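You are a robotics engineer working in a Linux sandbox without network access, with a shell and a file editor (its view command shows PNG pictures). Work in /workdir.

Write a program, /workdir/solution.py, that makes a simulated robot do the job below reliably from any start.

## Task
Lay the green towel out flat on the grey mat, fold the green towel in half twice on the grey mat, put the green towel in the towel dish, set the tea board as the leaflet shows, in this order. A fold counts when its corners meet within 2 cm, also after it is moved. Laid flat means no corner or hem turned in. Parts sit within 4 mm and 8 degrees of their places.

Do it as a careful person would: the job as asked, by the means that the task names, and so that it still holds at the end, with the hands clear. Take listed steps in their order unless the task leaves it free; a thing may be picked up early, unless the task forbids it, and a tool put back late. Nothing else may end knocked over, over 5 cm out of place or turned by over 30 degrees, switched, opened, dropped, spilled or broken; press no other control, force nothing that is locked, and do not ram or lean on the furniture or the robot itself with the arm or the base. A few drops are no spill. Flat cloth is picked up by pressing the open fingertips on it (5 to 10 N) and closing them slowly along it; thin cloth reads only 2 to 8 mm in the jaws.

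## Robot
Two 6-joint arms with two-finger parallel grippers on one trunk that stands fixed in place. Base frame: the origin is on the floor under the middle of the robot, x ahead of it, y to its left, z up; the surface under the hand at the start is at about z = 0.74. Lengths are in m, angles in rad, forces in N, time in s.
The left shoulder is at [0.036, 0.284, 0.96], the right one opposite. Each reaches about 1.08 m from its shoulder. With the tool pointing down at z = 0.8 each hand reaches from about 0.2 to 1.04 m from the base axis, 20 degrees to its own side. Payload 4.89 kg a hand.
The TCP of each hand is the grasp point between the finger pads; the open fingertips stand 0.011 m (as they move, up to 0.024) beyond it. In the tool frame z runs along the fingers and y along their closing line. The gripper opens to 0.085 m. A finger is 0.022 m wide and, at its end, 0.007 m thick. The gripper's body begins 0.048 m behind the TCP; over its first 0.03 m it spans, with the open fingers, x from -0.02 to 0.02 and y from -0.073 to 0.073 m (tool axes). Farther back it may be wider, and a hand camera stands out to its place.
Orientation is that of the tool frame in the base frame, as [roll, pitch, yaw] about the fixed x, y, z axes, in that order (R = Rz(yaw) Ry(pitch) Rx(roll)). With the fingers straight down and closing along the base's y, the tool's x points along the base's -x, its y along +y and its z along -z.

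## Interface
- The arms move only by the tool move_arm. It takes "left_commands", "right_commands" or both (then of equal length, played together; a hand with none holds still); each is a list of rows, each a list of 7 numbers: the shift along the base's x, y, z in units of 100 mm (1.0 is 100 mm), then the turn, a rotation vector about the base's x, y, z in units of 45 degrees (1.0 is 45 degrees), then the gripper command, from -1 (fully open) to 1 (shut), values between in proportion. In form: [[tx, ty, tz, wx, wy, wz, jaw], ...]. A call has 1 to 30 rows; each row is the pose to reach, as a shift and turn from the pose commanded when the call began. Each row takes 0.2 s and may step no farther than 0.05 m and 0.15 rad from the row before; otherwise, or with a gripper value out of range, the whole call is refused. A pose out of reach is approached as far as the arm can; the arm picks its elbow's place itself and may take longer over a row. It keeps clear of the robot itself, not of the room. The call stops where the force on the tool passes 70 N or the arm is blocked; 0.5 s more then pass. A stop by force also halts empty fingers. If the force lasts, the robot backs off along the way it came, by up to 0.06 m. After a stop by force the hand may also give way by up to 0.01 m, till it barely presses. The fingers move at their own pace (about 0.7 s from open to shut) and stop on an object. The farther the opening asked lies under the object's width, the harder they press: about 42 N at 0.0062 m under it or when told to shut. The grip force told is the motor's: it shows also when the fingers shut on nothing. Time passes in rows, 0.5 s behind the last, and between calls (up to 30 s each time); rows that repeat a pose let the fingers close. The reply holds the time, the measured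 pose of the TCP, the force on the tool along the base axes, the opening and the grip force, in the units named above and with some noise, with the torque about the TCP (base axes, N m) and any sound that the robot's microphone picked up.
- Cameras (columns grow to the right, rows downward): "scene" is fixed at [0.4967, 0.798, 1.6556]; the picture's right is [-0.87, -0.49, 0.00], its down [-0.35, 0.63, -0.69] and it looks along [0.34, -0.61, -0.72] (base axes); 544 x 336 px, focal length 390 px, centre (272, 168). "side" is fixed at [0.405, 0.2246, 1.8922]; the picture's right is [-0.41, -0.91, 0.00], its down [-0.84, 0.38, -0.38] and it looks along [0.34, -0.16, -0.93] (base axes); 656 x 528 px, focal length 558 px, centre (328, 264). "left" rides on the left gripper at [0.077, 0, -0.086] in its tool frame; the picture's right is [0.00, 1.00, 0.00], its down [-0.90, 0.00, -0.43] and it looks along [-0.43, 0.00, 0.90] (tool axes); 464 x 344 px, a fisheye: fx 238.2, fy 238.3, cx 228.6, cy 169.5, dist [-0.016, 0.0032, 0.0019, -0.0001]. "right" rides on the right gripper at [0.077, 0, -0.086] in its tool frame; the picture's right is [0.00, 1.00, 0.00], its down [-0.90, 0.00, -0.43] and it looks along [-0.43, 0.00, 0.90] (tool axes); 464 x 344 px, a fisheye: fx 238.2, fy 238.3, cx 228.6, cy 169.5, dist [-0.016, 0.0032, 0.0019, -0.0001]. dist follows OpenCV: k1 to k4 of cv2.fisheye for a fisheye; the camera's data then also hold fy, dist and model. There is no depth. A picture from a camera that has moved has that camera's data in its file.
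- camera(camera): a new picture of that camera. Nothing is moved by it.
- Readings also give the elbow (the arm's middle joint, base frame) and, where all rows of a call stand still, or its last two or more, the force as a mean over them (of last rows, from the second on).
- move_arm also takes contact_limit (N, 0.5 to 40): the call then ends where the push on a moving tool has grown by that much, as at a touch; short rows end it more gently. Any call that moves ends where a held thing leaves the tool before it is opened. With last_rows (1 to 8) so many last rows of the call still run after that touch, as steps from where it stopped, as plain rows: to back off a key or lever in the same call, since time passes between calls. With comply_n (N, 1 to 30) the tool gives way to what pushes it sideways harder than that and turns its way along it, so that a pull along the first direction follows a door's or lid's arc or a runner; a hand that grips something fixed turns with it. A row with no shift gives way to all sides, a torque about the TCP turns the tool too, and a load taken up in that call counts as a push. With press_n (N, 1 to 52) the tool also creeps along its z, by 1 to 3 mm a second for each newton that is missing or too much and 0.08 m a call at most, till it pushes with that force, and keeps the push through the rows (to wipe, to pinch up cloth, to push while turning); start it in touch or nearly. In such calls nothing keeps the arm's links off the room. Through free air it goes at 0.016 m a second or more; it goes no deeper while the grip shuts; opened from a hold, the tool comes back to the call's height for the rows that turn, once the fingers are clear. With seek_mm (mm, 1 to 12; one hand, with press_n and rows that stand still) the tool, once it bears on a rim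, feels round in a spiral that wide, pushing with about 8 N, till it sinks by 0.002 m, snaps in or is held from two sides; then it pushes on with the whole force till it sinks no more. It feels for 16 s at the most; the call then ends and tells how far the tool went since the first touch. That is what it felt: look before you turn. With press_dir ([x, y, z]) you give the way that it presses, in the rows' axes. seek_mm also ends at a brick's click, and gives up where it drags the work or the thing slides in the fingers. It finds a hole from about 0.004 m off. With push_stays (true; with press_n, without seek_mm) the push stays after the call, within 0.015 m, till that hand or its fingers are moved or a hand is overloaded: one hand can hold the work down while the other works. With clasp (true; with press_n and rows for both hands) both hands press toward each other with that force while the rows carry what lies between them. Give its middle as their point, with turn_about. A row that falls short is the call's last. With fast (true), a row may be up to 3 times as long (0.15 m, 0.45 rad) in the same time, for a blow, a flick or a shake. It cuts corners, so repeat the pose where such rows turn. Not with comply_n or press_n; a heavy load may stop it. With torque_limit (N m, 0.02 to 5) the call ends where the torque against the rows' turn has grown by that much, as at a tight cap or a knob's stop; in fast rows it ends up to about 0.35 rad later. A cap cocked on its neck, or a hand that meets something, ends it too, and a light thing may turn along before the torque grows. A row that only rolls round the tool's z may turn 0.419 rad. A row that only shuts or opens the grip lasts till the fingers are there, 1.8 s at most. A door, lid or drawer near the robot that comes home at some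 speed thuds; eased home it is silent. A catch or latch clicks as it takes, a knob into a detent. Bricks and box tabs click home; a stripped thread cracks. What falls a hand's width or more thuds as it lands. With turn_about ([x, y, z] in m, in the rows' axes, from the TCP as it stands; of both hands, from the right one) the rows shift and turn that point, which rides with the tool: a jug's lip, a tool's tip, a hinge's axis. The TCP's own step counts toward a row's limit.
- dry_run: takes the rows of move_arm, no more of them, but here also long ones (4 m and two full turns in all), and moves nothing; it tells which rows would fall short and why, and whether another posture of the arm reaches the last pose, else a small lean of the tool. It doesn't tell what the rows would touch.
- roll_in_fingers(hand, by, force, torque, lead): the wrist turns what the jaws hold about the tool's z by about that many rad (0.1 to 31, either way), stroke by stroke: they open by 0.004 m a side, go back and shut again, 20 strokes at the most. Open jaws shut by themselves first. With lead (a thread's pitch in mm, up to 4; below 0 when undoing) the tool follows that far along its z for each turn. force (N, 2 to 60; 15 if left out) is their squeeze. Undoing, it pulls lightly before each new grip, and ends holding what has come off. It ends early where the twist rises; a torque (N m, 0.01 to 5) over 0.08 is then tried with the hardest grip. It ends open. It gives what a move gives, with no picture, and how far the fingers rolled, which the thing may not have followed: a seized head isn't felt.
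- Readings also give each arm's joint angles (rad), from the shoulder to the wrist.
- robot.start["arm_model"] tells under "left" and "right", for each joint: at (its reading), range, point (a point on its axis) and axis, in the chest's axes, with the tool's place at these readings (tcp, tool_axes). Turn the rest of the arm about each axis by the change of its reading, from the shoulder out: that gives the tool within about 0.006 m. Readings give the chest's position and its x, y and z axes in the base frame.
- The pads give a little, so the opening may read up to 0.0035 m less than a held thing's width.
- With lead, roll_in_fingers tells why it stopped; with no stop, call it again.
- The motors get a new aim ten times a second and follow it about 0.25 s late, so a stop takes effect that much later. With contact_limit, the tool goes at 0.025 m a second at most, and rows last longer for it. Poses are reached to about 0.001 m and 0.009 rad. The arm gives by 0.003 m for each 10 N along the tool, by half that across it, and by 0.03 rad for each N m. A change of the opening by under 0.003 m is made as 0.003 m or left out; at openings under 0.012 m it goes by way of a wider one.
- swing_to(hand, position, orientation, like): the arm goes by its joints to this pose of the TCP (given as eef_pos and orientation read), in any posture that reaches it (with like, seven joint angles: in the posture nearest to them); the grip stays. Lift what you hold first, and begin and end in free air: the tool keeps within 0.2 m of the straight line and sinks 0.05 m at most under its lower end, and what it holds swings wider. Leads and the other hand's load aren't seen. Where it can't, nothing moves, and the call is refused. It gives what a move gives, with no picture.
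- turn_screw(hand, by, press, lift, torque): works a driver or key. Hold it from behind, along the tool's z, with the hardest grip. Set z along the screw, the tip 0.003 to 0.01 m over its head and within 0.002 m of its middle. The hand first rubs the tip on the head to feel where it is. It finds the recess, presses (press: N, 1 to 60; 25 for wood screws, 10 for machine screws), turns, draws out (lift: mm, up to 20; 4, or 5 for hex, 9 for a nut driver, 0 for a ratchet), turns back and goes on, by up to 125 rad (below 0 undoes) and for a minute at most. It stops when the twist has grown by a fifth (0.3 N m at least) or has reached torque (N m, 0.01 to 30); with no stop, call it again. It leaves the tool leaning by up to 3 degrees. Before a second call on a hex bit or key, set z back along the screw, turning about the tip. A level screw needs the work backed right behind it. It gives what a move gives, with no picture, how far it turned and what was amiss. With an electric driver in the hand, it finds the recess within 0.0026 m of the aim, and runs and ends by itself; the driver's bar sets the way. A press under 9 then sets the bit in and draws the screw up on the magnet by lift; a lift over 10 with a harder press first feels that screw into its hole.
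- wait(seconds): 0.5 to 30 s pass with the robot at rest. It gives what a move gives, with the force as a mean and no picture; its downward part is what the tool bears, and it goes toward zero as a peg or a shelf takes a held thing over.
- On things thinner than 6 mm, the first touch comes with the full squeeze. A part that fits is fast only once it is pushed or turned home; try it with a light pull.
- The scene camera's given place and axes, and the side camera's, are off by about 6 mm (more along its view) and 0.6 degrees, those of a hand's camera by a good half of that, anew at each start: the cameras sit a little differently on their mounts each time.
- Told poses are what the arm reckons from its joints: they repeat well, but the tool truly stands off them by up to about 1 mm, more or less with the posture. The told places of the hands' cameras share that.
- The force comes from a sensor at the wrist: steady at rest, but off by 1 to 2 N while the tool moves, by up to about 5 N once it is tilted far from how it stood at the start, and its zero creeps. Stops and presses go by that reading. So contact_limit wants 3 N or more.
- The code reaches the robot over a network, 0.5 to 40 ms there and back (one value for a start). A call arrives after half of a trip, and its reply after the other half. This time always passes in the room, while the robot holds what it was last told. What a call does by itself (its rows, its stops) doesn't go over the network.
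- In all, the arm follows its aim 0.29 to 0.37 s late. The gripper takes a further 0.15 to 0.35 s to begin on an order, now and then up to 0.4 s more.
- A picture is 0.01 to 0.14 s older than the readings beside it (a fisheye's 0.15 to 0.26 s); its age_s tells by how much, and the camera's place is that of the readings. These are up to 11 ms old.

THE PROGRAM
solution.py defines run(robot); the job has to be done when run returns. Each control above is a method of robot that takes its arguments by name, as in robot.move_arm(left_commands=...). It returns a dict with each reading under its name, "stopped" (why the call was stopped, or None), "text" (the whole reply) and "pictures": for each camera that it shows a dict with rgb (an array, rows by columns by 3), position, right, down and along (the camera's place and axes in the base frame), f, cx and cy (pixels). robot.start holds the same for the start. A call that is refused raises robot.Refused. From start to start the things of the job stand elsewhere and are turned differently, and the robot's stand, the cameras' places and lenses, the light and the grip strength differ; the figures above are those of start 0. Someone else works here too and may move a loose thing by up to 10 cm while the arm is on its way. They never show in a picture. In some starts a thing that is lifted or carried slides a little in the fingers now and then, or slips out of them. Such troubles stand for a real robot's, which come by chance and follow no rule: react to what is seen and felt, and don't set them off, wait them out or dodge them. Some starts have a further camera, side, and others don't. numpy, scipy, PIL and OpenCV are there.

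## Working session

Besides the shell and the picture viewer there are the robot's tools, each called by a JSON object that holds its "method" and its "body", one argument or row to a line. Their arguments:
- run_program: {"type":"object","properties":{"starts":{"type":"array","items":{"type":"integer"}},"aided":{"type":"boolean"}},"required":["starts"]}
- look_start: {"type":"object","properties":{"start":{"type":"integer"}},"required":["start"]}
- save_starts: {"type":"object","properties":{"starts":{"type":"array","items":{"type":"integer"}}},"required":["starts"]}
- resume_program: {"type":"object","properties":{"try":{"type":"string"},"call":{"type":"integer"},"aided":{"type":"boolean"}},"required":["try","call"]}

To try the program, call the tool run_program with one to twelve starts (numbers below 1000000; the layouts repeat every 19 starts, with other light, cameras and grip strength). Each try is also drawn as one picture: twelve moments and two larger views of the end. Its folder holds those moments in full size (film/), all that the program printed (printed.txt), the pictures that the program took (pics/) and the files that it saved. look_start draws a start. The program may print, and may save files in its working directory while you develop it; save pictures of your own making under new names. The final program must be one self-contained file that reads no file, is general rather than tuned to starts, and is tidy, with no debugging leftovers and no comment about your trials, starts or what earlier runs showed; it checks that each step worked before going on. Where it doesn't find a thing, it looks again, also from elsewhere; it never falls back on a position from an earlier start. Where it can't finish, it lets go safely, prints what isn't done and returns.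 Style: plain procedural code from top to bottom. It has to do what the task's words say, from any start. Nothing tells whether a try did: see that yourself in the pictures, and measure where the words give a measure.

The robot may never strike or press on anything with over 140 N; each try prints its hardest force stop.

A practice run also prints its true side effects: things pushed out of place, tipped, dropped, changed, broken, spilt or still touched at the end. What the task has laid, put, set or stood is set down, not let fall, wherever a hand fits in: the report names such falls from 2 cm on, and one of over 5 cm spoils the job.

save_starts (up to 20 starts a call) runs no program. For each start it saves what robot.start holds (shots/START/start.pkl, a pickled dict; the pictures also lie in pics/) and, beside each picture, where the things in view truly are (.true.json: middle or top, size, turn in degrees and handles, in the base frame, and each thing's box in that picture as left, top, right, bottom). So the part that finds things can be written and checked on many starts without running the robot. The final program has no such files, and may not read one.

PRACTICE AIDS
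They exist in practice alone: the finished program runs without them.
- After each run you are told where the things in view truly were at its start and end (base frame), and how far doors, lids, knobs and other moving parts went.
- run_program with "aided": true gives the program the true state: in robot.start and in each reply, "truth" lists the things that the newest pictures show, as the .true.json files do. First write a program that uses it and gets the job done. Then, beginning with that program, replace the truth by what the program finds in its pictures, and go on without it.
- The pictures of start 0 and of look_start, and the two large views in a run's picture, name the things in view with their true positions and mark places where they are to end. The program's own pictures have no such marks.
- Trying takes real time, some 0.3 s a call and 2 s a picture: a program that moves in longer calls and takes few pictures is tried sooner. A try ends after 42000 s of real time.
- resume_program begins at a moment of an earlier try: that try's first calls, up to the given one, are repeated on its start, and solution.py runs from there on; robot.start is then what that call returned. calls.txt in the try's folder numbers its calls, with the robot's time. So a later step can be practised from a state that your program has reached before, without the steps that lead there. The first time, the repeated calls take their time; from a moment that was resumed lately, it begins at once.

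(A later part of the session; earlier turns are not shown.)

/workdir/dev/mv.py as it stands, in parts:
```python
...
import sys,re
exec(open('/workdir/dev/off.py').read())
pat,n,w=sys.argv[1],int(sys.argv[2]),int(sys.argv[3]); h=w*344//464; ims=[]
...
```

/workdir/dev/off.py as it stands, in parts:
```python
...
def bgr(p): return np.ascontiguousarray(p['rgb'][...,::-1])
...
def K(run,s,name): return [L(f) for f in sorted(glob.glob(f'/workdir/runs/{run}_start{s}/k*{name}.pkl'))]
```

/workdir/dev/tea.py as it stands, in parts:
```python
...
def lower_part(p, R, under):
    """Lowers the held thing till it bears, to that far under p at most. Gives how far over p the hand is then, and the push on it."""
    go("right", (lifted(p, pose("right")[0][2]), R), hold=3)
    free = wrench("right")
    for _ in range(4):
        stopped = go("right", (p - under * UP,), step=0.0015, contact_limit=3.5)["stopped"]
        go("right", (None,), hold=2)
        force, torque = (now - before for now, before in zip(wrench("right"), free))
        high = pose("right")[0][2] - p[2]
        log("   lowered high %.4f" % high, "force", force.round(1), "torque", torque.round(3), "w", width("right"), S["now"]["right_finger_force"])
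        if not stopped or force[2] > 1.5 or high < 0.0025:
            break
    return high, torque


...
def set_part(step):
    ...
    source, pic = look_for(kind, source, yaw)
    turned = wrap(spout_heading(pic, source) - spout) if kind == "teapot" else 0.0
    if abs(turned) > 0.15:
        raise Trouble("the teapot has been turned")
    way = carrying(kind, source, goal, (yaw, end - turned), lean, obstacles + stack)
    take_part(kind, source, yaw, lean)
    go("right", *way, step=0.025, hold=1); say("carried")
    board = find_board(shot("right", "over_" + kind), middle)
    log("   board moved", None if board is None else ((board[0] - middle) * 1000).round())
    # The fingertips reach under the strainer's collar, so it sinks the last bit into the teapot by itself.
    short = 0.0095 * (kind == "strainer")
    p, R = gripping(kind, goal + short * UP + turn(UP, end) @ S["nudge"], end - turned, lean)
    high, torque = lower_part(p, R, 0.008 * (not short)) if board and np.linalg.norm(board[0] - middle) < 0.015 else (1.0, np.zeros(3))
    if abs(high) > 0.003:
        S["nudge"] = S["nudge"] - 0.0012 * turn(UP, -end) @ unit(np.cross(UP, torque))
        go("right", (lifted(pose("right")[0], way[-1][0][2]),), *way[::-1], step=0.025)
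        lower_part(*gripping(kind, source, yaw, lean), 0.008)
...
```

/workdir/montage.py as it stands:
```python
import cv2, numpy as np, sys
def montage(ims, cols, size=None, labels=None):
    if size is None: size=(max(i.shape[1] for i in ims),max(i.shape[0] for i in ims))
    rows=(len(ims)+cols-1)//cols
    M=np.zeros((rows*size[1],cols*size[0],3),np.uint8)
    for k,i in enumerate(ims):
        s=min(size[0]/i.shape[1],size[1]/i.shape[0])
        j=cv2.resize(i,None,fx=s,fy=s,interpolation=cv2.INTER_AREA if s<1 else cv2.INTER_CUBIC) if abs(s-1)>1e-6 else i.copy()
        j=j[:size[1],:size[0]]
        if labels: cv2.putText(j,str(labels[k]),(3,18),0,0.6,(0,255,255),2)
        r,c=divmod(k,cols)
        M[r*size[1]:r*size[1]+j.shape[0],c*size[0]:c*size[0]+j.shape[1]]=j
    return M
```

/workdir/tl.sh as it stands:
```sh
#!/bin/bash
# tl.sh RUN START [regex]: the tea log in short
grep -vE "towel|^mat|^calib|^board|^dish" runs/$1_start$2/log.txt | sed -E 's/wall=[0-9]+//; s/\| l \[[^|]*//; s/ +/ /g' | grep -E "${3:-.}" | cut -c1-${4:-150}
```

{"method": "run_program", "body": {
  "starts": [39,40,41,42,43,44,46,47,50,55,56,29],
  "aided": true
}}

```text
start 39: the program ran to its end; ended at 298 s after 133 calls; force stops 0; side effects: none; picture: runs/067_start39/film.png
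truly, at the start (base frame, m): green towel middle [0.935, -0.209, 0.76], its own corners [[0.973, -0.142, 0.741], [1.008, -0.274, 0.741], [0.902, -0.201, 0.791], [0.902, -0.085, 0.741]], 28% lying open; grey mat top [0.81, 0.37, 0.741], turned -90.0 degrees; towel dish top [0.885, 0.027, 0.744], turned -90.0 degrees; tea board middle [0.672, 0.113, 0.751], turned 94.0 degrees; clay teapot middle [0.734, -0.101, 0.766], turned -88.0 degrees; tea strainer middle [0.711, -0.262, 0.759], turned -79.0 degrees; teapot lid middle [0.781, -0.259, 0.756], turned -95.0 degrees; tasting cup middle [0.64, -0.066, 0.757], turned 58.0 degrees; tasting cup middle [0.653, -0.192, 0.757], turned -93.0 degrees; tasting cup middle [0.624, -0.267, 0.757], turned 140.0 degrees; leaflet middle [0.57, -0.447, 0.873], turned 0.0 degrees; brown sugar jar middle [0.605, -0.605, 0.807], turned 0.0 degrees
truly, at the end (base frame, m): green towel middle [0.935, -0.209, 0.76], its own corners [[0.973, -0.142, 0.741], [1.008, -0.274, 0.741], [0.902, -0.201, 0.791], [0.902, -0.085, 0.741]], 28% lying open; grey mat top [0.81, 0.37, 0.741], turned -90.0 degrees; towel dish top [0.885, 0.027, 0.744], turned -90.0 degrees; tea board middle [0.672, 0.113, 0.751], turned 94.0 degrees; clay teapot middle [0.704, -0.029, 0.77], turned -37.0 degrees; tea strainer middle [0.711, -0.262, 0.759], turned -79.0 degrees; teapot lid middle [0.781, -0.259, 0.756], turned -95.0 degrees; tasting cup middle [0.64, -0.066, 0.757], turned 58.0 degrees; tasting cup middle [0.653, -0.192, 0.757], turned -93.0 degrees; tasting cup middle [0.624, -0.267, 0.757], turned 140.0 degrees; towel dish middle [0.885, 0.027, 0.75], turned -90.0 degrees
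trouble the teapot was not found

start 40: the program ran to its end; ended at 336 s after 163 calls; force stops 0; side effects: none; picture: runs/067_start40/film.png
truly, at the start (base frame, m): green towel middle [0.919, -0.218, 0.76], its own corners [[0.963, -0.148, 0.741], [0.989, -0.276, 0.741], [0.889, -0.207, 0.781], [0.885, -0.114, 0.741]], 26% lying open; grey mat top [0.81, 0.37, 0.741], turned -90.0 degrees; towel dish top [0.885, 0.027, 0.744], turned -90.0 degrees; tea board middle [0.671, 0.03, 0.75], turned -100.0 degrees; clay teapot middle [0.712, -0.158, 0.766], turned -95.0 degrees; tea strainer middle [0.71, -0.261, 0.759], turned -91.0 degrees; teapot lid middle [0.784, -0.267, 0.756], turned -69.0 degrees; tasting cup middle [0.636, -0.12, 0.757], turned -82.0 degrees; tasting cup middle [0.63, -0.193, 0.757], turned 175.0 degrees; tasting cup middle [0.616, -0.28, 0.757], turned -101.0 degrees; leaflet middle [0.57, -0.447, 0.873], turned 0.0 degrees; brown sugar jar middle [0.605, -0.605, 0.807], turned 0.0 degrees
truly, at the end (base frame, m): green towel middle [0.919, -0.218, 0.76], its own corners [[0.963, -0.148, 0.741], [0.989, -0.276, 0.741], [0.889, -0.207, 0.781], [0.885, -0.114, 0.741]], 26% lying open; grey mat top [0.81, 0.37, 0.741], turned -90.0 degrees; towel dish top [0.885, 0.027, 0.744], turned -90.0 degrees; tea board middle [0.671, 0.03, 0.75], turned -100.0 degrees; clay teapot middle [0.713, -0.156, 0.766], turned -95.0 degrees; tea strainer middle [0.71, -0.261, 0.759], turned -91.0 degrees; teapot lid middle [0.784, -0.267, 0.756], turned -69.0 degrees; tasting cup middle [0.636, -0.12, 0.757], turned -82.0 degrees; tasting cup middle [0.63, -0.193, 0.757], turned 175.0 degrees; tasting cup middle [0.616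, -0.28, 0.757], turned -101.0 degrees; towel dish middle [0.885, 0.027, 0.75], turned -90.0 degrees; leaflet middle [0.57, -0.447, 0.873], turned 0.0 degrees
trouble the teapot did not go into its place

start 41: the program ran to its end; ended at 416 s after 207 calls; force stops 0; side effects: none; picture: runs/067_start41/film.png
truly, at the start (base frame, m): green towel middle [0.945, -0.202, 0.764], its own corners [[0.982, -0.144, 0.762], [1.006, -0.265, 0.741], [0.917, -0.205, 0.796], [0.935, -0.113, 0.741]], 25% lying open; grey mat top [0.81, 0.37, 0.741], turned -90.0 degrees; towel dish top [0.885, 0.027, 0.744], turned -90.0 degrees; tea board middle [0.668, 0.04, 0.75], turned -86.0 degrees; clay teapot middle [0.71, -0.149, 0.766], turned -102.0 degrees; tea strainer middle [0.72, -0.275, 0.759], turned 125.0 degrees; teapot lid middle [0.805, -0.28, 0.756], turned -96.0 degrees; tasting cup middle [0.625, -0.101, 0.757], turned -92.0 degrees; tasting cup middle [0.619, -0.171, 0.757], turned -87.0 degrees; tasting cup middle [0.635, -0.269, 0.757], turned -79.0 degrees; leaflet middle [0.57, -0.446, 0.873], turned 0.0 degrees; towel dish middle [0.885, 0.027, 0.75], turned -90.0 degrees; brown sugar jar middle [0.605, -0.605, 0.807], turned 0.0 degrees
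truly, at the end (base frame, m): green towel middle [0.945, -0.202, 0.764], its own corners [[0.982, -0.144, 0.762], [1.006, -0.265, 0.741], [0.917, -0.205, 0.796], [0.935, -0.113, 0.741]], 25% lying open; grey mat top [0.81, 0.37, 0.741], turned -90.0 degrees; towel dish top [0.885, 0.027, 0.744], turned -90.0 degrees; tea board middle [0.668, 0.04, 0.75], turned -86.0 degrees; clay teapot middle [0.704, 0.041, 0.782], turned -87.0 degrees; tea strainer middle [0.704, 0.042, 0.797], turned 125.0 degrees; teapot lid middle [0.704, 0.042, 0.826], turned -96.0 degrees; tasting cup middle [0.69, -0.126, 0.757], turned -94.0 degrees; tasting cup middle [0.619, -0.171, 0.757], turned -87.0 degrees; tasting cup middle [0.635, -0.269, 0.757], turned -79.0 degrees; towel dish middle [0.885, 0.027, 0.75], turned -90.0 degrees; leaflet middle [0.57, -0.446, 0.873], turned 0.0 degrees
trouble the cup did not go into its place

start 42: the program ran to its end; ended at 311 s after 149 calls; force stops 0; side effects: none; picture: runs/067_start42/film.png
truly, at the start (base frame, m): green towel middle [0.939, -0.208, 0.761], its own corners [[0.978, -0.146, 0.741], [1.016, -0.274, 0.741], [0.872, -0.194, 0.767], [0.874, -0.117, 0.741]], 26% lying open; grey mat top [0.81, 0.37, 0.741], turned -90.0 degrees; towel dish top [0.885, 0.027, 0.744], turned -90.0 degrees; tea board middle [0.676, 0.118, 0.751], turned -179.0 degrees; clay teapot middle [0.705, -0.164, 0.766], turned -89.0 degrees; tea strainer middle [0.696, -0.267, 0.759], turned -53.0 degrees; teapot lid middle [0.778, -0.276, 0.756], turned -174.0 degrees; tasting cup middle [0.666, -0.066, 0.757], turned -114.0 degrees; tasting cup middle [0.618, -0.192, 0.757], turned -73.0 degrees; tasting cup middle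 [0.617, -0.295, 0.757], turned -126.0 degrees; leaflet middle [0.57, -0.447, 0.873], turned 0.0 degrees; brown sugar jar middle [0.605, -0.605, 0.807], turned 0.0 degrees; honey jar middle [0.935, -0.605, 0.807], turned 0.0 degrees; syrup stand middle [0.77, -0.65, 0.764], turned 0.0 degrees
truly, at the end (base frame, m): green towel middle [0.939, -0.208, 0.761], its own corners [[0.978, -0.146, 0.741], [1.016, -0.274, 0.741], [0.872, -0.194, 0.767], [0.874, -0.117, 0.741]], 26% lying open; grey mat top [0.81, 0.37, 0.741], turned -90.0 degrees; towel dish top [0.885, 0.027, 0.744], turned -90.0 degrees; tea board middle [0.676, 0.118, 0.751], turned -179.0 degrees; clay teapot middle [0.765, -0.173, 0.766], turned -87.0 degrees; tea strainer middle [0.696, -0.267, 0.759], turned -53.0 degrees; teapot lid middle [0.778, -0.276, 0.756], turned -174.0 degrees; tasting cup middle [0.666, -0.066, 0.757], turned -114.0 degrees; tasting cup middle [0.618, -0.192, 0.757], turned -73.0 degrees; tasting cup middle [0.617, -0.295, 0.757], turned -126.0 degrees; towel dish middle [0.885, 0.027, 0.75], turned -90.0 degrees; leaflet middle [0.57, -0.447, 0.873], turned 0.0 degrees; leaflet middle [1.196, -0.021, 0.873], turned -92.0 degrees
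trouble the teapot did not go into its place

start 43: the program ran to its end; ended at 455 s after 230 calls; force stops 0; side effects: none; picture: runs/067_start43/film.png
truly, at the start (base frame, m): green towel middle [0.935, -0.214, 0.759], its own corners [[0.974, -0.144, 0.741], [0.998, -0.277, 0.741], [0.902, -0.192, 0.776], [0.895, -0.11, 0.741]], 26% lying open; grey mat top [0.81, 0.37, 0.741], turned -90.0 degrees; towel dish top [0.885, 0.027, 0.744], turned -90.0 degrees; tea board middle [0.676, 0.031, 0.75], turned -82.0 degrees; clay teapot middle [0.726, -0.144, 0.766], turned 94.0 degrees; tea strainer middle [0.732, -0.299, 0.759], turned 3.0 degrees; teapot lid middle [0.779, -0.237, 0.756], turned -95.0 degrees; tasting cup middle [0.651, -0.119, 0.757], turned -86.0 degrees; tasting cup middle [0.622, -0.186, 0.757], turned -79.0 degrees; tasting cup middle [0.648, -0.269, 0.757], turned -10.0 degrees; leaflet middle [0.57, -0.447, 0.873], turned 0.0 degrees; brown sugar jar middle [0.605, -0.605, 0.807], turned 0.0 degrees; syrup stand middle [0.77, -0.65, 0.764], turned 0.0 degrees; honey jar middle [0.935, -0.605, 0.807], turned 0.0 degrees; pump collar middle [0.495, -0.63, 0.755], turned 0.0 degrees; pump plunger middle [0.548, -0.755, 0.785], turned 0.0 degrees
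truly, at the end (base frame, m): green towel middle [0.935, -0.214, 0.759], its own corners [[0.974, -0.144, 0.741], [0.998, -0.277, 0.741], [0.902, -0.192, 0.776], [0.895, -0.11, 0.741]], 26% lying open; grey mat top [0.81, 0.37, 0.741], turned -90.0 degrees; towel dish top [0.885, 0.027, 0.744], turned -90.0 degrees; tea board middle [0.676, 0.031, 0.75], turned -82.0 degrees; clay teapot middle [0.713, 0.033, 0.782], turned -80.0 degrees; tea strainer middle [0.712, 0.035, 0.797], turned 2.0 degrees; teapot lid middle [0.711, 0.035, 0.826], turned -95.0 degrees; tasting cup middle [0.647, -0.119, 0.757], turned -84.0 degrees; tasting cup middle [0.622, -0.186, 0.757], turned -79.0 degrees; tasting cup middle [0.648, -0.269, 0.757], turned -10.0 degrees; towel dish middle [0.885, 0.027, 0.75], turned -90.0 degrees; leaflet middle [0.57, -0.447, 0.873], turned 0.0 degrees
trouble the cup did not go into its place

start 44: the program ran to its end; ended at 572 s after 266 calls; force stops 0; side effects: none; picture: runs/067_start44/film.png
truly, at the start (base frame, m): green towel middle [0.919, -0.318, 0.76], its own corners [[0.963, -0.248, 0.741], [0.989, -0.376, 0.741], [0.888, -0.307, 0.781], [0.885, -0.214, 0.741]], 26% lying open; grey mat top [0.81, 0.27, 0.741], turned -90.0 degrees; towel dish top [0.885, -0.073, 0.744], turned -90.0 degrees; tea board middle [0.666, -0.048, 0.75], turned -106.0 degrees; clay teapot middle [0.742, -0.266, 0.766], turned -26.0 degrees; tea strainer middle [0.716, -0.382, 0.759], turned -162.0 degrees; teapot lid middle [0.785, -0.356, 0.756], turned -94.0 degrees; tasting cup middle [0.634, -0.205, 0.757], turned -9.0 degrees; tasting cup middle [0.625, -0.331, 0.757], turned -89.0 degrees; tasting cup middle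 [0.627, -0.394, 0.757], turned -4.0 degrees; leaflet middle [0.57, -0.547, 0.873], turned 0.0 degrees
truly, at the end (base frame, m): green towel middle [0.919, -0.318, 0.76], its own corners [[0.963, -0.248, 0.741], [0.989, -0.376, 0.741], [0.888, -0.307, 0.781], [0.885, -0.214, 0.741]], 26% lying open; grey mat top [0.81, 0.27, 0.741], turned -90.0 degrees; towel dish top [0.885, -0.073, 0.744], turned -90.0 degrees; tea board middle [0.666, -0.048, 0.75], turned -106.0 degrees; clay teapot middle [0.699, -0.06, 0.782], turned -106.0 degrees; tea strainer middle [0.709, -0.384, 0.759], turned -167.0 degrees; teapot lid middle [0.785, -0.356, 0.756], turned -94.0 degrees; tasting cup middle [0.634, -0.205, 0.757], turned -9.0 degrees; tasting cup middle [0.625, -0.331, 0.757], turned -89.0 degrees; tasting cup middle [0.627, -0.394, 0.757], turned -4.0 degrees; leaflet middle [0.57, -0.547, 0.873], turned 0.0 degrees; brown sugar jar middle [0.605, -0.705, 0.807], turned 0.0 degrees; towel dish middle [0.885, -0.073, 0.75], turned -90.0 degrees; syrup stand middle [0.77, -0.75, 0.764], turned 0.0 degrees; honey jar middle [0.935, -0.705, 0.807], turned 0.0 degrees; pump collar middle [0.495, -0.73, 0.755], turned 0.0 degrees
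trouble the strainer did not go into its place

start 46: the program ran to its end; ended at 360 s after 156 calls; force stops 0; side effects: none; picture: runs/067_start46/film.png
truly, at the start (base frame, m): green towel middle [0.936, -0.315, 0.76], its own corners [[0.973, -0.251, 0.741], [1.013, -0.382, 0.741], [0.925, -0.319, 0.785], [0.909, -0.203, 0.742]], 25% lying open; grey mat top [0.81, 0.27, 0.741], turned -90.0 degrees; towel dish top [0.885, -0.073, 0.744], turned -90.0 degrees; tea board middle [0.652, -0.04, 0.75], turned 97.0 degrees; clay teapot middle [0.702, -0.227, 0.766], turned -98.0 degrees; tea strainer middle [0.684, -0.373, 0.759], turned -75.0 degrees; teapot lid middle [0.789, -0.361, 0.756], turned -102.0 degrees; tasting cup middle [0.613, -0.198, 0.757], turned 180.0 degrees; tasting cup middle [0.611, -0.284, 0.757], turned 61.0 degrees; tasting cup middle [0.617, -0.379, 0.757], turned -81.0 degrees; leaflet middle [0.57, -0.547, 0.873], turned 0.0 degrees; brown sugar jar middle [0.605, -0.705, 0.807], turned 0.0 degrees; pump collar middle [0.495, -0.73, 0.755], turned 0.0 degrees
truly, at the end (base frame, m): green towel middle [0.936, -0.315, 0.76], its own corners [[0.973, -0.251, 0.741], [1.013, -0.382, 0.741], [0.925, -0.319, 0.785], [0.909, -0.203, 0.742]], 25% lying open; grey mat top [0.81, 0.27, 0.741], turned -90.0 degrees; towel dish top [0.885, -0.073, 0.744], turned -90.0 degrees; tea board middle [0.652, -0.04, 0.75], turned 97.0 degrees; clay teapot middle [0.707, -0.228, 0.766], turned -101.0 degrees; tea strainer middle [0.684, -0.373, 0.759], turned -75.0 degrees; teapot lid middle [0.789, -0.361, 0.756], turned -102.0 degrees; tasting cup middle [0.613, -0.198, 0.757], turned 180.0 degrees; tasting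 cup middle [0.611, -0.284, 0.757], turned 61.0 degrees; tasting cup middle [0.617, -0.379, 0.757], turned -81.0 degrees; towel dish middle [0.885, -0.073, 0.75], turned -90.0 degrees; leaflet middle [0.57, -0.547, 0.873], turned 0.0 degrees
trouble the teapot did not go into its place

start 47: the program ran to its end; ended at 738 s after 351 calls; force stops 0; side effects: none; picture: runs/067_start47/film.png
truly, at the start (base frame, m): green towel middle [0.942, -0.167, 0.76], its own corners [[0.982, -0.095, 0.741], [1.015, -0.229, 0.741], [0.896, -0.156, 0.774], [0.918, -0.053, 0.741]], 31% lying open; grey mat top [0.81, 0.42, 0.741], turned -90.0 degrees; towel dish top [0.885, 0.077, 0.744], turned -90.0 degrees; tea board middle [0.673, 0.078, 0.75], turned -86.0 degrees; clay teapot middle [0.71, -0.089, 0.766], turned -94.0 degrees; tea strainer middle [0.78, -0.117, 0.759], turned -93.0 degrees; teapot lid middle [0.772, -0.206, 0.756], turned -91.0 degrees; tasting cup middle [0.613, -0.057, 0.757], turned -89.0 degrees; tasting cup middle [0.621, -0.156, 0.757], turned -79.0 degrees; tasting cup middle [0.632, -0.249, 0.757], turned -26.0 degrees; leaflet middle [0.57, -0.397, 0.873], turned 0.0 degrees; brown sugar jar middle [0.605, -0.555, 0.807], turned 0.0 degrees
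truly, at the end (base frame, m): green towel middle [0.942, -0.167, 0.76], its own corners [[0.982, -0.095, 0.741], [1.015, -0.229, 0.741], [0.896, -0.156, 0.774], [0.918, -0.053, 0.741]], 31% lying open; grey mat top [0.81, 0.42, 0.741], turned -90.0 degrees; towel dish top [0.885, 0.077, 0.744], turned -90.0 degrees; tea board middle [0.673, 0.078, 0.75], turned -86.0 degrees; clay teapot middle [0.71, 0.079, 0.782], turned -86.0 degrees; tea strainer middle [0.711, 0.081, 0.797], turned -91.0 degrees; teapot lid middle [0.712, 0.081, 0.826], turned -91.0 degrees; tasting cup middle [0.618, -0.053, 0.757], turned -86.0 degrees; tasting cup middle [0.621, -0.156, 0.757], turned -79.0 degrees; tasting cup middle [0.632, -0.249, 0.757], turned -26.0 degrees; towel dish middle [0.885, 0.077, 0.75], turned -90.0 degrees; leaflet middle [0.57, -0.397, 0.873], turned 0.0 degrees
trouble the cup did not go into its place

start 50: the program ran to its end; ended at 231 s after 125 calls; force stops 0; side effects: none; picture: runs/067_start50/film.png
truly, at the start (base frame, m): green towel middle [0.932, -0.106, 0.761], its own corners [[0.981, -0.043, 0.741], [1.011, -0.173, 0.743], [0.91, -0.126, 0.792], [0.903, 0.003, 0.742]], 30% lying open; grey mat top [0.81, 0.47, 0.741], turned -90.0 degrees; towel dish top [0.885, 0.127, 0.744], turned -90.0 degrees; tea board middle [0.666, 0.113, 0.75], turned -93.0 degrees; clay teapot middle [0.733, -0.051, 0.766], turned -96.0 degrees; tea strainer middle [0.716, -0.174, 0.759], turned 15.0 degrees; teapot lid middle [0.794, -0.188, 0.756], turned -88.0 degrees; tasting cup middle [0.625, -0.02, 0.757], turned 85.0 degrees; tasting cup middle [0.649, -0.096, 0.757], turned -89.0 degrees; tasting cup middle [0.629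, -0.174, 0.757], turned -87.0 degrees; leaflet middle [0.57, -0.347, 0.873], turned 0.0 degrees; brown sugar jar middle [0.605, -0.505, 0.807], turned 0.0 degrees; towel dish middle [0.885, 0.127, 0.75], turned -90.0 degrees; red staff t-shirt middle [0.787, 0.793, 0.786], its own corners (two of the hem, then the upper outer ends) [[0.829, 0.892, 0.742], [0.811, 0.86, 0.741], [0.747, 0.89, 0.77], [0.761, 0.89, 0.744]], the middle of its top edge [0.765, 0.735, 0.818], 12% lying open
truly, at the end (base frame, m): green towel middle [0.932, -0.106, 0.761], its own corners [[0.981, -0.043, 0.741], [1.011, -0.173, 0.743], [0.91, -0.126, 0.792], [0.903, 0.003, 0.742]], 30% lying open; grey mat top [0.81, 0.47, 0.741], turned -90.0 degrees; towel dish top [0.885, 0.127, 0.744], turned -90.0 degrees; tea board middle [0.679, 0.064, 0.75], turned -102.0 degrees; clay teapot middle [0.75, -0.052, 0.766], turned -76.0 degrees; tea strainer middle [0.716, -0.174, 0.759], turned 15.0 degrees; teapot lid middle [0.794, -0.188, 0.756], turned -88.0 degrees; tasting cup middle [0.623, -0.034, 0.757], turned 87.0 degrees; tasting cup middle [0.649, -0.096, 0.757], turned -89.0 degrees; tasting cup middle [0.629, -0.174, 0.757], turned -87.0 degrees; towel dish middle [0.885, 0.127, 0.75], turned -90.0 degrees; leaflet middle [0.57, -0.347, 0.873], turned 0.0 degrees
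trouble the teapot has been turned

start 55: the program ran to its end; ended at 347 s after 166 calls; force stops 0; side effects: none; picture: runs/067_start55/film.png
truly, at the start (base frame, m): green towel middle [0.95, -0.163, 0.761], its own corners [[0.982, -0.097, 0.741], [1.016, -0.218, 0.741], [0.928, -0.16, 0.787], [0.908, -0.069, 0.741]], 25% lying open; grey mat top [0.81, 0.42, 0.741], turned -90.0 degrees; towel dish top [0.885, 0.077, 0.744], turned -90.0 degrees; tea board middle [0.666, 0.088, 0.75], turned 103.0 degrees; clay teapot middle [0.715, -0.099, 0.766], turned -86.0 degrees; tea strainer middle [0.709, -0.228, 0.759], turned -94.0 degrees; teapot lid middle [0.779, -0.194, 0.756], turned -94.0 degrees; tasting cup middle [0.625, -0.068, 0.757], turned -83.0 degrees; tasting cup middle [0.637, -0.159, 0.757], turned -106.0 degrees; tasting cup middle [0.576, -0.243, 0.757], turned 130.0 degrees; leaflet middle [0.57, -0.397, 0.873], turned 0.0 degrees; towel dish middle [0.885, 0.077, 0.75], turned -90.0 degrees; brown sugar jar middle [0.605, -0.555, 0.807], turned 0.0 degrees; red staff t-shirt middle [0.787, 0.743, 0.786], its own corners (two of the hem, then the upper outer ends) [[0.829, 0.842, 0.742], [0.811, 0.81, 0.741], [0.747, 0.84, 0.77], [0.761, 0.84, 0.744]], the middle of its top edge [0.765, 0.685, 0.818], 12% lying open
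truly, at the end (base frame, m): green towel middle [0.95, -0.163, 0.761], its own corners [[0.982, -0.097, 0.741], [1.016, -0.218, 0.741], [0.928, -0.16, 0.787], [0.908, -0.069, 0.741]], 25% lying open; grey mat top [0.81, 0.42, 0.741], turned -90.0 degrees; towel dish top [0.885, 0.077, 0.744], turned -90.0 degrees; tea board middle [0.666, 0.088, 0.75], turned 103.0 degrees; clay teapot middle [0.631, 0.081, 0.782], turned 102.0 degrees; tea strainer middle [0.633, 0.081, 0.797], turned -91.0 degrees; teapot lid middle [0.634, 0.081, 0.826], turned -94.0 degrees; tasting cup middle [0.625, -0.068, 0.757], turned -83.0 degrees; tasting cup middle [0.637, -0.159, 0.757], turned -106.0 degrees; tasting cup middle [0.576, -0.243, 0.757], turned 130.0 degrees; towel dish middle [0.885, 0.077, 0.75], turned -90.0 degrees
trouble the hand has no room to grip the lid

start 56: the program ran to its end; ended at 442 s after 216 calls; force stops 0; side effects: none; picture: runs/067_start56/film.png
truly, at the start (base frame, m): green towel middle [0.938, -0.21, 0.76], its own corners [[0.989, -0.148, 0.741], [1.013, -0.276, 0.742], [0.921, -0.19, 0.781], [0.906, -0.122, 0.741]], 24% lying open; grey mat top [0.81, 0.37, 0.741], turned -90.0 degrees; towel dish top [0.885, 0.027, 0.744], turned -90.0 degrees; tea board middle [0.672, 0.031, 0.75], turned -83.0 degrees; clay teapot middle [0.728, -0.163, 0.766], turned -91.0 degrees; tea strainer middle [0.718, -0.29, 0.759], turned 177.0 degrees; teapot lid middle [0.778, -0.267, 0.756], turned -91.0 degrees; tasting cup middle [0.627, -0.115, 0.757], turned -95.0 degrees; tasting cup middle [0.644, -0.187, 0.757], turned -72.0 degrees; tasting cup middle [0.645, -0.271, 0.757], turned -88.0 degrees; leaflet middle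 [0.57, -0.446, 0.873], turned 0.0 degrees; brown sugar jar middle [0.605, -0.605, 0.807], turned 0.0 degrees; pump collar middle [0.495, -0.63, 0.755], turned 0.0 degrees
truly, at the end (base frame, m): green towel middle [0.938, -0.21, 0.76], its own corners [[0.989, -0.148, 0.741], [1.013, -0.276, 0.742], [0.921, -0.19, 0.781], [0.906, -0.122, 0.741]], 24% lying open; grey mat top [0.81, 0.37, 0.741], turned -90.0 degrees; towel dish top [0.885, 0.027, 0.744], turned -90.0 degrees; tea board middle [0.672, 0.031, 0.75], turned -83.0 degrees; clay teapot middle [0.708, 0.034, 0.782], turned -84.0 degrees; tea strainer middle [0.709, 0.035, 0.797], turned -153.0 degrees; teapot lid middle [0.71, 0.035, 0.826], turned -93.0 degrees; tasting cup middle [0.633, -0.113, 0.757], turned -91.0 degrees; tasting cup middle [0.644, -0.187, 0.757], turned -72.0 degrees; tasting cup middle [0.645, -0.271, 0.757], turned -88.0 degrees; towel dish middle [0.885, 0.027, 0.75], turned -90.0 degrees; leaflet middle [0.57, -0.446, 0.873], turned 0.0 degrees
trouble the cup did not go into its place

start 29: the program ran to its end; ended at 304 s after 150 calls; force stops 0; side effects: none; picture: runs/067_start29/film.png
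truly, at the start (base frame, m): green towel middle [0.951, -0.22, 0.761], its own corners [[0.994, -0.16, 0.757], [1.011, -0.279, 0.741], [0.875, -0.205, 0.746], [0.92, -0.127, 0.741]], 22% lying open; grey mat top [0.81, 0.37, 0.741], turned -90.0 degrees; towel dish top [0.885, 0.027, 0.744], turned -90.0 degrees; tea board middle [0.676, 0.023, 0.75], turned -94.0 degrees; clay teapot middle [0.729, -0.165, 0.766], turned -84.0 degrees; tea strainer middle [0.711, -0.275, 0.759], turned -11.0 degrees; teapot lid middle [0.777, -0.262, 0.756], turned 84.0 degrees; tasting cup middle [0.642, -0.123, 0.757], turned -104.0 degrees; tasting cup middle [0.603, -0.197, 0.757], turned 97.0 degrees; tasting cup middle [0.634, -0.263, 0.757], turned -91.0 degrees; leaflet middle [0.57, -0.447, 0.873], turned 0.0 degrees; towel dish middle [0.885, 0.027, 0.75], turned -90.0 degrees
truly, at the end (base frame, m): green towel middle [0.951, -0.22, 0.761], its own corners [[0.994, -0.16, 0.757], [1.011, -0.279, 0.741], [0.875, -0.205, 0.746], [0.92, -0.127, 0.741]], 22% lying open; grey mat top [0.81, 0.37, 0.741], turned -90.0 degrees; towel dish top [0.885, 0.027, 0.744], turned -90.0 degrees; tea board middle [0.676, 0.023, 0.75], turned -94.0 degrees; clay teapot middle [0.774, -0.179, 0.766], turned -82.0 degrees; tea strainer middle [0.711, -0.275, 0.759], turned -11.0 degrees; teapot lid middle [0.777, -0.262, 0.756], turned 84.0 degrees; tasting cup middle [0.642, -0.123, 0.757], turned -104.0 degrees; tasting cup middle [0.603, -0.197, 0.757], turned 97.0 degrees; tasting cup middle [0.634, -0.263, 0.757], turned -91.0 degrees; towel dish middle [0.885, 0.027, 0.75], turned -90.0 degrees; leaflet middle [0.57, -0.447, 0.873], turned 0.0 degrees; leaflet middle [1.187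, -0.048, 0.873], turned -89.0 degrees
trouble the teapot did not go into its place
```

```bash
cd /workdir && for s in 39 40 41 42 43 44 46 47 50 55 56 29; do echo "== $s"; grep -E "^STEP|AGAIN|board moved|SITS|LOST|lowered" runs/067_start$s/log.txt | sed -E 's/wall=[0-9]+//; s/\| l \[[^|]*//; s/ +/ /g; s/force.*//; s/did not go into its place/NOGO/; s/board moved/bm/; s/lowered high/lh/' | cut -c1-70 | tr '\n' ';' | cut -c1-900; echo; done
```

```text
== 39
STEP 0; bm None; lh 0.0002 ; AGAIN the teapot NOGO; bm None; lh 0.0004 ; AGAIN the teapot NOGO; bm None; lh 0.0018 ; AGAIN the teapot NOGO; bm None; lh -0.0004 ; AGAIN the teapot NOGO;LOST t=267.9 stopped in row 10 (right hand): the held thing left the t; AGAIN a thing slipped out of the fingers; AGAIN the teapot was not found; AGAIN the teapot was not found;

== 40
STEP 0; bm None; lh -0.0001 ; AGAIN the teapot NOGO; bm None; lh -0.0002 ; AGAIN the teapot NOGO; bm None; lh 0.0001 ; AGAIN the teapot NOGO; bm None; lh -0.0005 ; AGAIN the teapot NOGO; bm None; lh -0.0001 ; AGAIN the teapot NOGO; bm None; lh -0.0006 ; AGAIN the teapot NOGO; bm None; lh 0.0002 ; AGAIN the teapot NOGO;

== 41
STEP 0; bm [4. 4. 0.]; lh 0.0001 ; SITS teapot [ 0.3 -0.3] turned 1.1;STEP 1; bm [4. 6. 0.]; lh 0.0009 ; SITS strainer [-0.8 1. ] turned -1.4;STEP 2; bm [4. 6. 0.]; lh 0.0009 ; SITS lid [-0.8 0.4] turned 105.1;STEP 3; bm None; lh 0.0003 ; AGAIN the cup NOGO; bm None; lh -0.0000 ; AGAIN the cup NOGO; bm None; lh 0.0008 ; AGAIN the cup NOGO; bm None; lh 0.0003 ; AGAIN the cup NOGO; bm None; lh 0.0004 ; AGAIN the cup NOGO; AGAIN the cup has been moved; bm None; lh -0.0002 ; AGAIN the cup NOGO;

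== 42
STEP 0; bm None; lh -0.0001 ; AGAIN the teapot NOGO; bm None; lh 0.0003 ; AGAIN the teapot NOGO; bm None; lh 0.0002 ; AGAIN the teapot NOGO; bm None; lh -0.0002 ; AGAIN the teapot NOGO; bm None; lh 0.0004 ; AGAIN the teapot NOGO; AGAIN the teapot has been moved; bm None; lh -0.0004 ; AGAIN the teapot NOGO;

== 43
STEP 0; AGAIN the teapot has been moved; bm [6. 0. 0.]; lh 0.0007 ; SITS teapot [ 0.7 -1.8] turned 0.0;STEP 1; bm [2. 4. 0.]; lh 0.0014 ; SITS strainer [-0.5 1. ] turned 4.0;STEP 2; bm [6. 4. 0.]; lh 0.0004 ; SITS lid [ 1.4 -0.1] turned 100.4;STEP 3; bm None; lh 0.0001 ; AGAIN the cup NOGO; bm None; lh 0.0002 ; AGAIN the cup NOGO; bm None; lh -0.0000 ; AGAIN the cup NOGO; bm None; lh 0.0002 ; AGAIN the cup NOGO; bm None; lh 0.0004 ; AGAIN the cup NOGO; bm None; lh -0.0000 ; AGAIN the cup NOGO; bm None; lh 0.0003 ; AGAIN the cup NOGO;

== 44
STEP 0; bm None; lh 0.0013 ; AGAIN the teapot NOGO;LOST t=109.6 stopped in row 9 (right hand): the held thing left the to; AGAIN a thing slipped out of the fingers; bm None; lh 0.0003 ; AGAIN the teapot NOGO; bm None; lh 0.0000 ; AGAIN the teapot NOGO; bm None; lh 0.0007 ; AGAIN the teapot NOGO; bm [4. 0. 0.]; lh 0.0010 ; SITS teapot [-0.8 -1.1] turned 0.3;STEP 1; bm None; lh 0.0001 ; AGAIN the strainer NOGO; bm None; lh 0.0001 ; AGAIN the strainer NOGO; bm None; lh -0.0008 ; AGAIN the strainer NOGO; bm None; lh 0.0002 ; AGAIN the strainer NOGO; bm None; lh -0.0001 ; AGAIN the strainer NOGO; bm None; lh -0.0000 ; AGAIN the strainer NOGO; bm None; lh 0.0006 ; AGAIN the strainer NOGO;

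== 46
STEP 0; bm None; lh 0.0007 ; AGAIN the teapot NOGO; bm None; lh 0.0013 ; AGAIN the teapot NOGO; bm None; lh -0.0001 ; AGAIN the teapot NOGO; bm None; lh 0.0004 ; AGAIN the teapot NOGO; bm None; lh 0.0003 ; AGAIN the teapot NOGO; bm None; lh -0.0005 ; AGAIN the teapot NOGO; bm None; lh 0.0003 ; AGAIN the teapot NOGO;

== 47
STEP 0; bm None; lh 0.0006 ; AGAIN the teapot NOGO; bm None; lh -0.0001 ; AGAIN the teapot NOGO; bm [6. 2. 0.]; lh -0.0003 ; SITS teapot [ 1.1 -0. ] turned -0.4;STEP 1; bm None; lh -0.0001 ; AGAIN the strainer NOGO; bm None; lh 0.0001 ; AGAIN the strainer NOGO; bm None; lh 0.0004 ; AGAIN the strainer NOGO; bm None; lh 0.0000 ; AGAIN the strainer NOGO; bm None; lh 0.0005 ; AGAIN the strainer NOGO; bm [6. 6. 0.]; lh 0.0001 ; SITS strainer [-0.2 0.6] turned 2.3;STEP 2; bm [4. 2. 0.]; lh 0.0002 ; SITS lid [2.6 1.1] turned 99.0;STEP 3; bm None; lh 0.0003 ; AGAIN the cup NOGO; bm None; lh 0.0002 ; AGAIN the cup NOGO; bm None; lh -0.0000 ; AGAIN the cup NOGO; bm None; lh -0.0000 ; AGAIN the cup NOGO; bm None; lh 0.0002 ; AGAIN the cup NOGO; bm None; lh -0.0002 ; AGAIN the cup NOGO; bm None; lh -0.0005 ; AGAIN the cup NOGO;

== 50
STEP 0; bm [4. 0. 0.]; lh 0.0179 ; lh 0.0179 ; lh 0.0179 ; lh 0.0179 ; lh 0.0301 ; AGAIN the teapot NOGO; bm None; lh 0.0004 ; AGAIN the teapot NOGO; bm None; lh -0.0004 ; AGAIN the teapot NOGO; AGAIN the teapot has been turned; AGAIN the teapot has been turned; AGAIN the teapot has been turned; AGAIN the teapot has been turned;

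== 55
STEP 0; bm None; lh -0.0001 ; AGAIN the teapot NOGO; bm None; lh 0.0003 ; AGAIN the teapot NOGO; bm None; lh 0.0003 ; AGAIN the teapot NOGO; bm [-2. 0. 0.]; lh 0.0002 ; SITS teapot [ 0.7 -0. ] turned -0.0;STEP 1; bm [-2. 2. 0.]; lh 0.0012 ; SITS strainer [0.2 1.2] turned 0.6;STEP 2; bm [-2. 4. 0.]; lh 0.0010 ; SITS lid [-7.2 -1.3] turned -100.6; AGAIN the lid does not sit in its place; AGAIN the hand has no room to grip the lid; AGAIN the hand has no room to grip the lid; AGAIN the hand has no room to grip the lid; AGAIN the hand has no room to grip the lid; AGAIN the hand has no room to grip the lid; AGAIN the hand has no room to grip the lid;

== 56
STEP 0; bm [6. 2. 0.]; lh -0.0001 ; SITS teapot [0.7 0.1] turned 3.5;STEP 1; bm [4. 4. 0.]; lh 0.0011 ; SITS strainer [ 1.1 -0. ] turned 2.5;STEP 2; bm [4. 6. 0.]; lh 0.0018 ; SITS lid [0.1 0.3] turned 100.9;STEP 3; bm None; lh 0.0003 ; AGAIN the cup NOGO; bm None; lh -0.0004 ; AGAIN the cup NOGO; bm None; lh -0.0000 ; AGAIN the cup NOGO; bm None; lh 0.0004 ; AGAIN the cup NOGO; bm None; lh -0.0000 ; AGAIN the cup NOGO; bm None; lh 0.0008 ; AGAIN the cup NOGO; bm None; lh -0.0000 ; AGAIN the cup NOGO;

== 29
STEP 0; bm None; lh 0.0002 ; AGAIN the teapot NOGO; AGAIN the teapot has been moved; bm None; lh 0.0004 ; AGAIN the teapot NOGO; bm None; lh 0.0009 ; AGAIN the teapot NOGO; bm None; lh -0.0000 ; AGAIN the teapot NOGO; bm None; lh 0.0001 ; AGAIN the teapot NOGO; bm None; lh 0.0003 ; AGAIN the teapot NOGO;
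```

```bash
cd /workdir && cat dev/mv.py | head -20; rm -f v/a.png; python3 - <<'E'
exec(open('/workdir/dev/off.py').read())
ims=[]
for s,n in ((40,'over_teapot'),(41,'over_cup'),(41,'over_strainer'),(44,'over_strainer'),(50,'over_teapot'),(47,'over_cup'),(43,'over_lid'),(46,'over_teapot')):
    p=K('067',s,n)[0]; im=bgr(p).copy(); cv2.putText(im,f'{s} {n}',(5,15),0,.5,(0,255,255),1); ims.append(im)
cv2.imwrite('v/a.png',np.vstack([np.hstack(ims[:4]),np.hstack(ims[4:])]))
E
./tl.sh 067 50 . 170 | head -60
```

```text
"""mv.py regex cols w dir... : pictures of several tries, one row group a try"""
import sys,re
exec(open('/workdir/dev/off.py').read())
pat,n,w=sys.argv[1],int(sys.argv[2]),int(sys.argv[3]); h=w*344//464; ims=[]
for d in sys.argv[4:]:
    for f in sorted(glob.glob(f'/workdir/runs/{d}/k*.pkl')):
        name=f.split('/')[-1][5:-4]
        if not re.search(pat,name) or not name.startswith(('left','right')): continue
        im=cv2.resize(bgr(L(f)),(w,h),interpolation=cv2.INTER_AREA)
        cv2.putText(im,d.replace('_start',' ')+' '+name,(3,12),0,0.45,(0,255,255),1); ims.append(im)
    if '--' not in pat:
        while len(ims)%n: ims.append(ims[0]*0)
while len(ims)%n: ims.append(ims[0]*0)
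cv2.imwrite('/workdir/v/a.png',np.vstack([np.hstack(ims[i:i+n]) for i in range(0,len(ims),n)]))
 found small ring [0.6247 0.1142 0.756 ] 1.00
 found small ring [0.6288 0.1756 0.756 ] 1.00
 found small ring [0.621 0.0522 0.756 ] 0.93
 found teapot [ 0.7319 -0.0501 0.74 ] 0.98
 spout widths 7.7 3.4
 found strainer [ 0.7162 -0.1726 0.74 ] 0.95
 found lid [ 0.7947 -0.1895 0.74 ] 1.00
 found lid [0.9163 0.2063 0.74 ] 0.81
 found lid [0.9029 0.1136 0.74 ] 0.78
 found cup [ 0.6291 -0.1753 0.74 ] 1.00
 found cup [ 0.6492 -0.097 0.74 ] 1.00
 found cup [ 0.6248 -0.0203 0.74 ] 1.00
 found teapot [ 0.7327 -0.0501 0.74 ] 1.00
 spout widths 10.2 4.6
 true teapot error [-0. 0.3] foot 0.74 tilt 0 yaw -96.0 spout error -0.3
 found teapot [ 0.7331 -0.05 0.74 ] 1.00
 spout widths 10.3 5.0
 true teapot error [0.2 0.8] foot 0.74 tilt 0 yaw -96.0 spout error -0.4
STEP 0
 found small ring [0.6249 0.1141 0.756 ] 1.00
 found small ring [0.6287 0.1754 0.756 ] 1.00
 found small ring [0.621 0.0522 0.756 ] 0.97
 found teapot [ 0.7319 -0.0499 0.74 ] 0.99
 spout widths 7.3 4.5
 found strainer [ 0.7165 -0.1728 0.74 ] 0.95
 found lid [ 0.7947 -0.1889 0.74 ] 1.00
 found lid [0.9152 0.2067 0.74 ] 0.80
 found cup [ 0.6295 -0.1751 0.74 ] 1.00
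 found cup [ 0.6492 -0.0968 0.74 ] 1.00
 found cup [ 0.6249 -0.0203 0.74 ] 1.00
 grip teapot yaw 1.43 -> 1.48 lean 0.0 room 0.0120 0.0092
 found big ring [0.7026 0.1097 0.756 ] 1.00
 true big ring error [ 1. -1.2] foot 0.74 tilt 0 yaw -93.0 
 found teapot [ 0.7331 -0.0499 0.74 ] 1.00
 spout widths 11.8 4.2
 true teapot error [0.4 0.4] foot 0.74 tilt 0 yaw -96.0 spout error -0.3
 spout widths 11.8 4.2
 found teapot [ 0.733 -0.0499 0.74 ] 0.88
gripped t=62.0 | r [0.7335, -0.0501, 0.7699] F[-0.2, 0.2, 0.8] w=0.0584
carried t=65.2 | r [0.7014, 0.1096, 0.8036] F[-0.5, 0.4, 1.1] w=0.0584
 board moved [4. 0. 0.]
 lowered high 0.0179 force [ 0.1 0.5 -0.5] torque [0.041 0.052 0.01 ] w 0.0584 34.1
 lowered high 0.0179 force [ 0.2 0.4 -0.2] torque [0.052 0.074 0.02 ] w 0.0584 33.5
 lowered high 0.0179 force [ 0. 0.5 -0.8] torque [0.041 0.04 0.02 ] w 0.0584 34.0
 lowered high 0.0179 force [ 0. 0.9 -0.4] torque [-0.047 0.01 0.01 ] w 0.0584 34.4
 lowered high 0.0301 force [0.1 0.3 1.8] torque [-0.026 -0.008 -0.01 ] w 0.0584 34.6
 AGAIN the teapot did not go into its place
 found small ring [0.625 0.0112 0.756 ] 1.00
 found small ring [0.6385 0.0722 0.756 ] 1.00
 found small ring [0.6521 0.1324 0.756 ] 1.00
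 found strainer [ 0.7157 -0.1728 0.74 ] 0.95
 found lid [ 0.7942 -0.1895 0.74 ] 0.99
 found lid [ 0.7407 -0.0504 0.74 ] 0.87
 found lid [0.9165 0.2054 0.74 ] 0.81
 found cup [ 0.6289 -0.1753 0.74 ] 1.00
 found cup [ 0.6487 -0.0967 0.74 ] 1.00
 found cup [ 0.6233 -0.0343 0.74 ] 1.00
 found teapot [ 0.7461 -0.0662 0.74 ] 0.87
 spout widths 5.6 0.1
 grip teapot yaw 4.81 -> 4.46 lean 0.1 room 0.0120 0.0086
```

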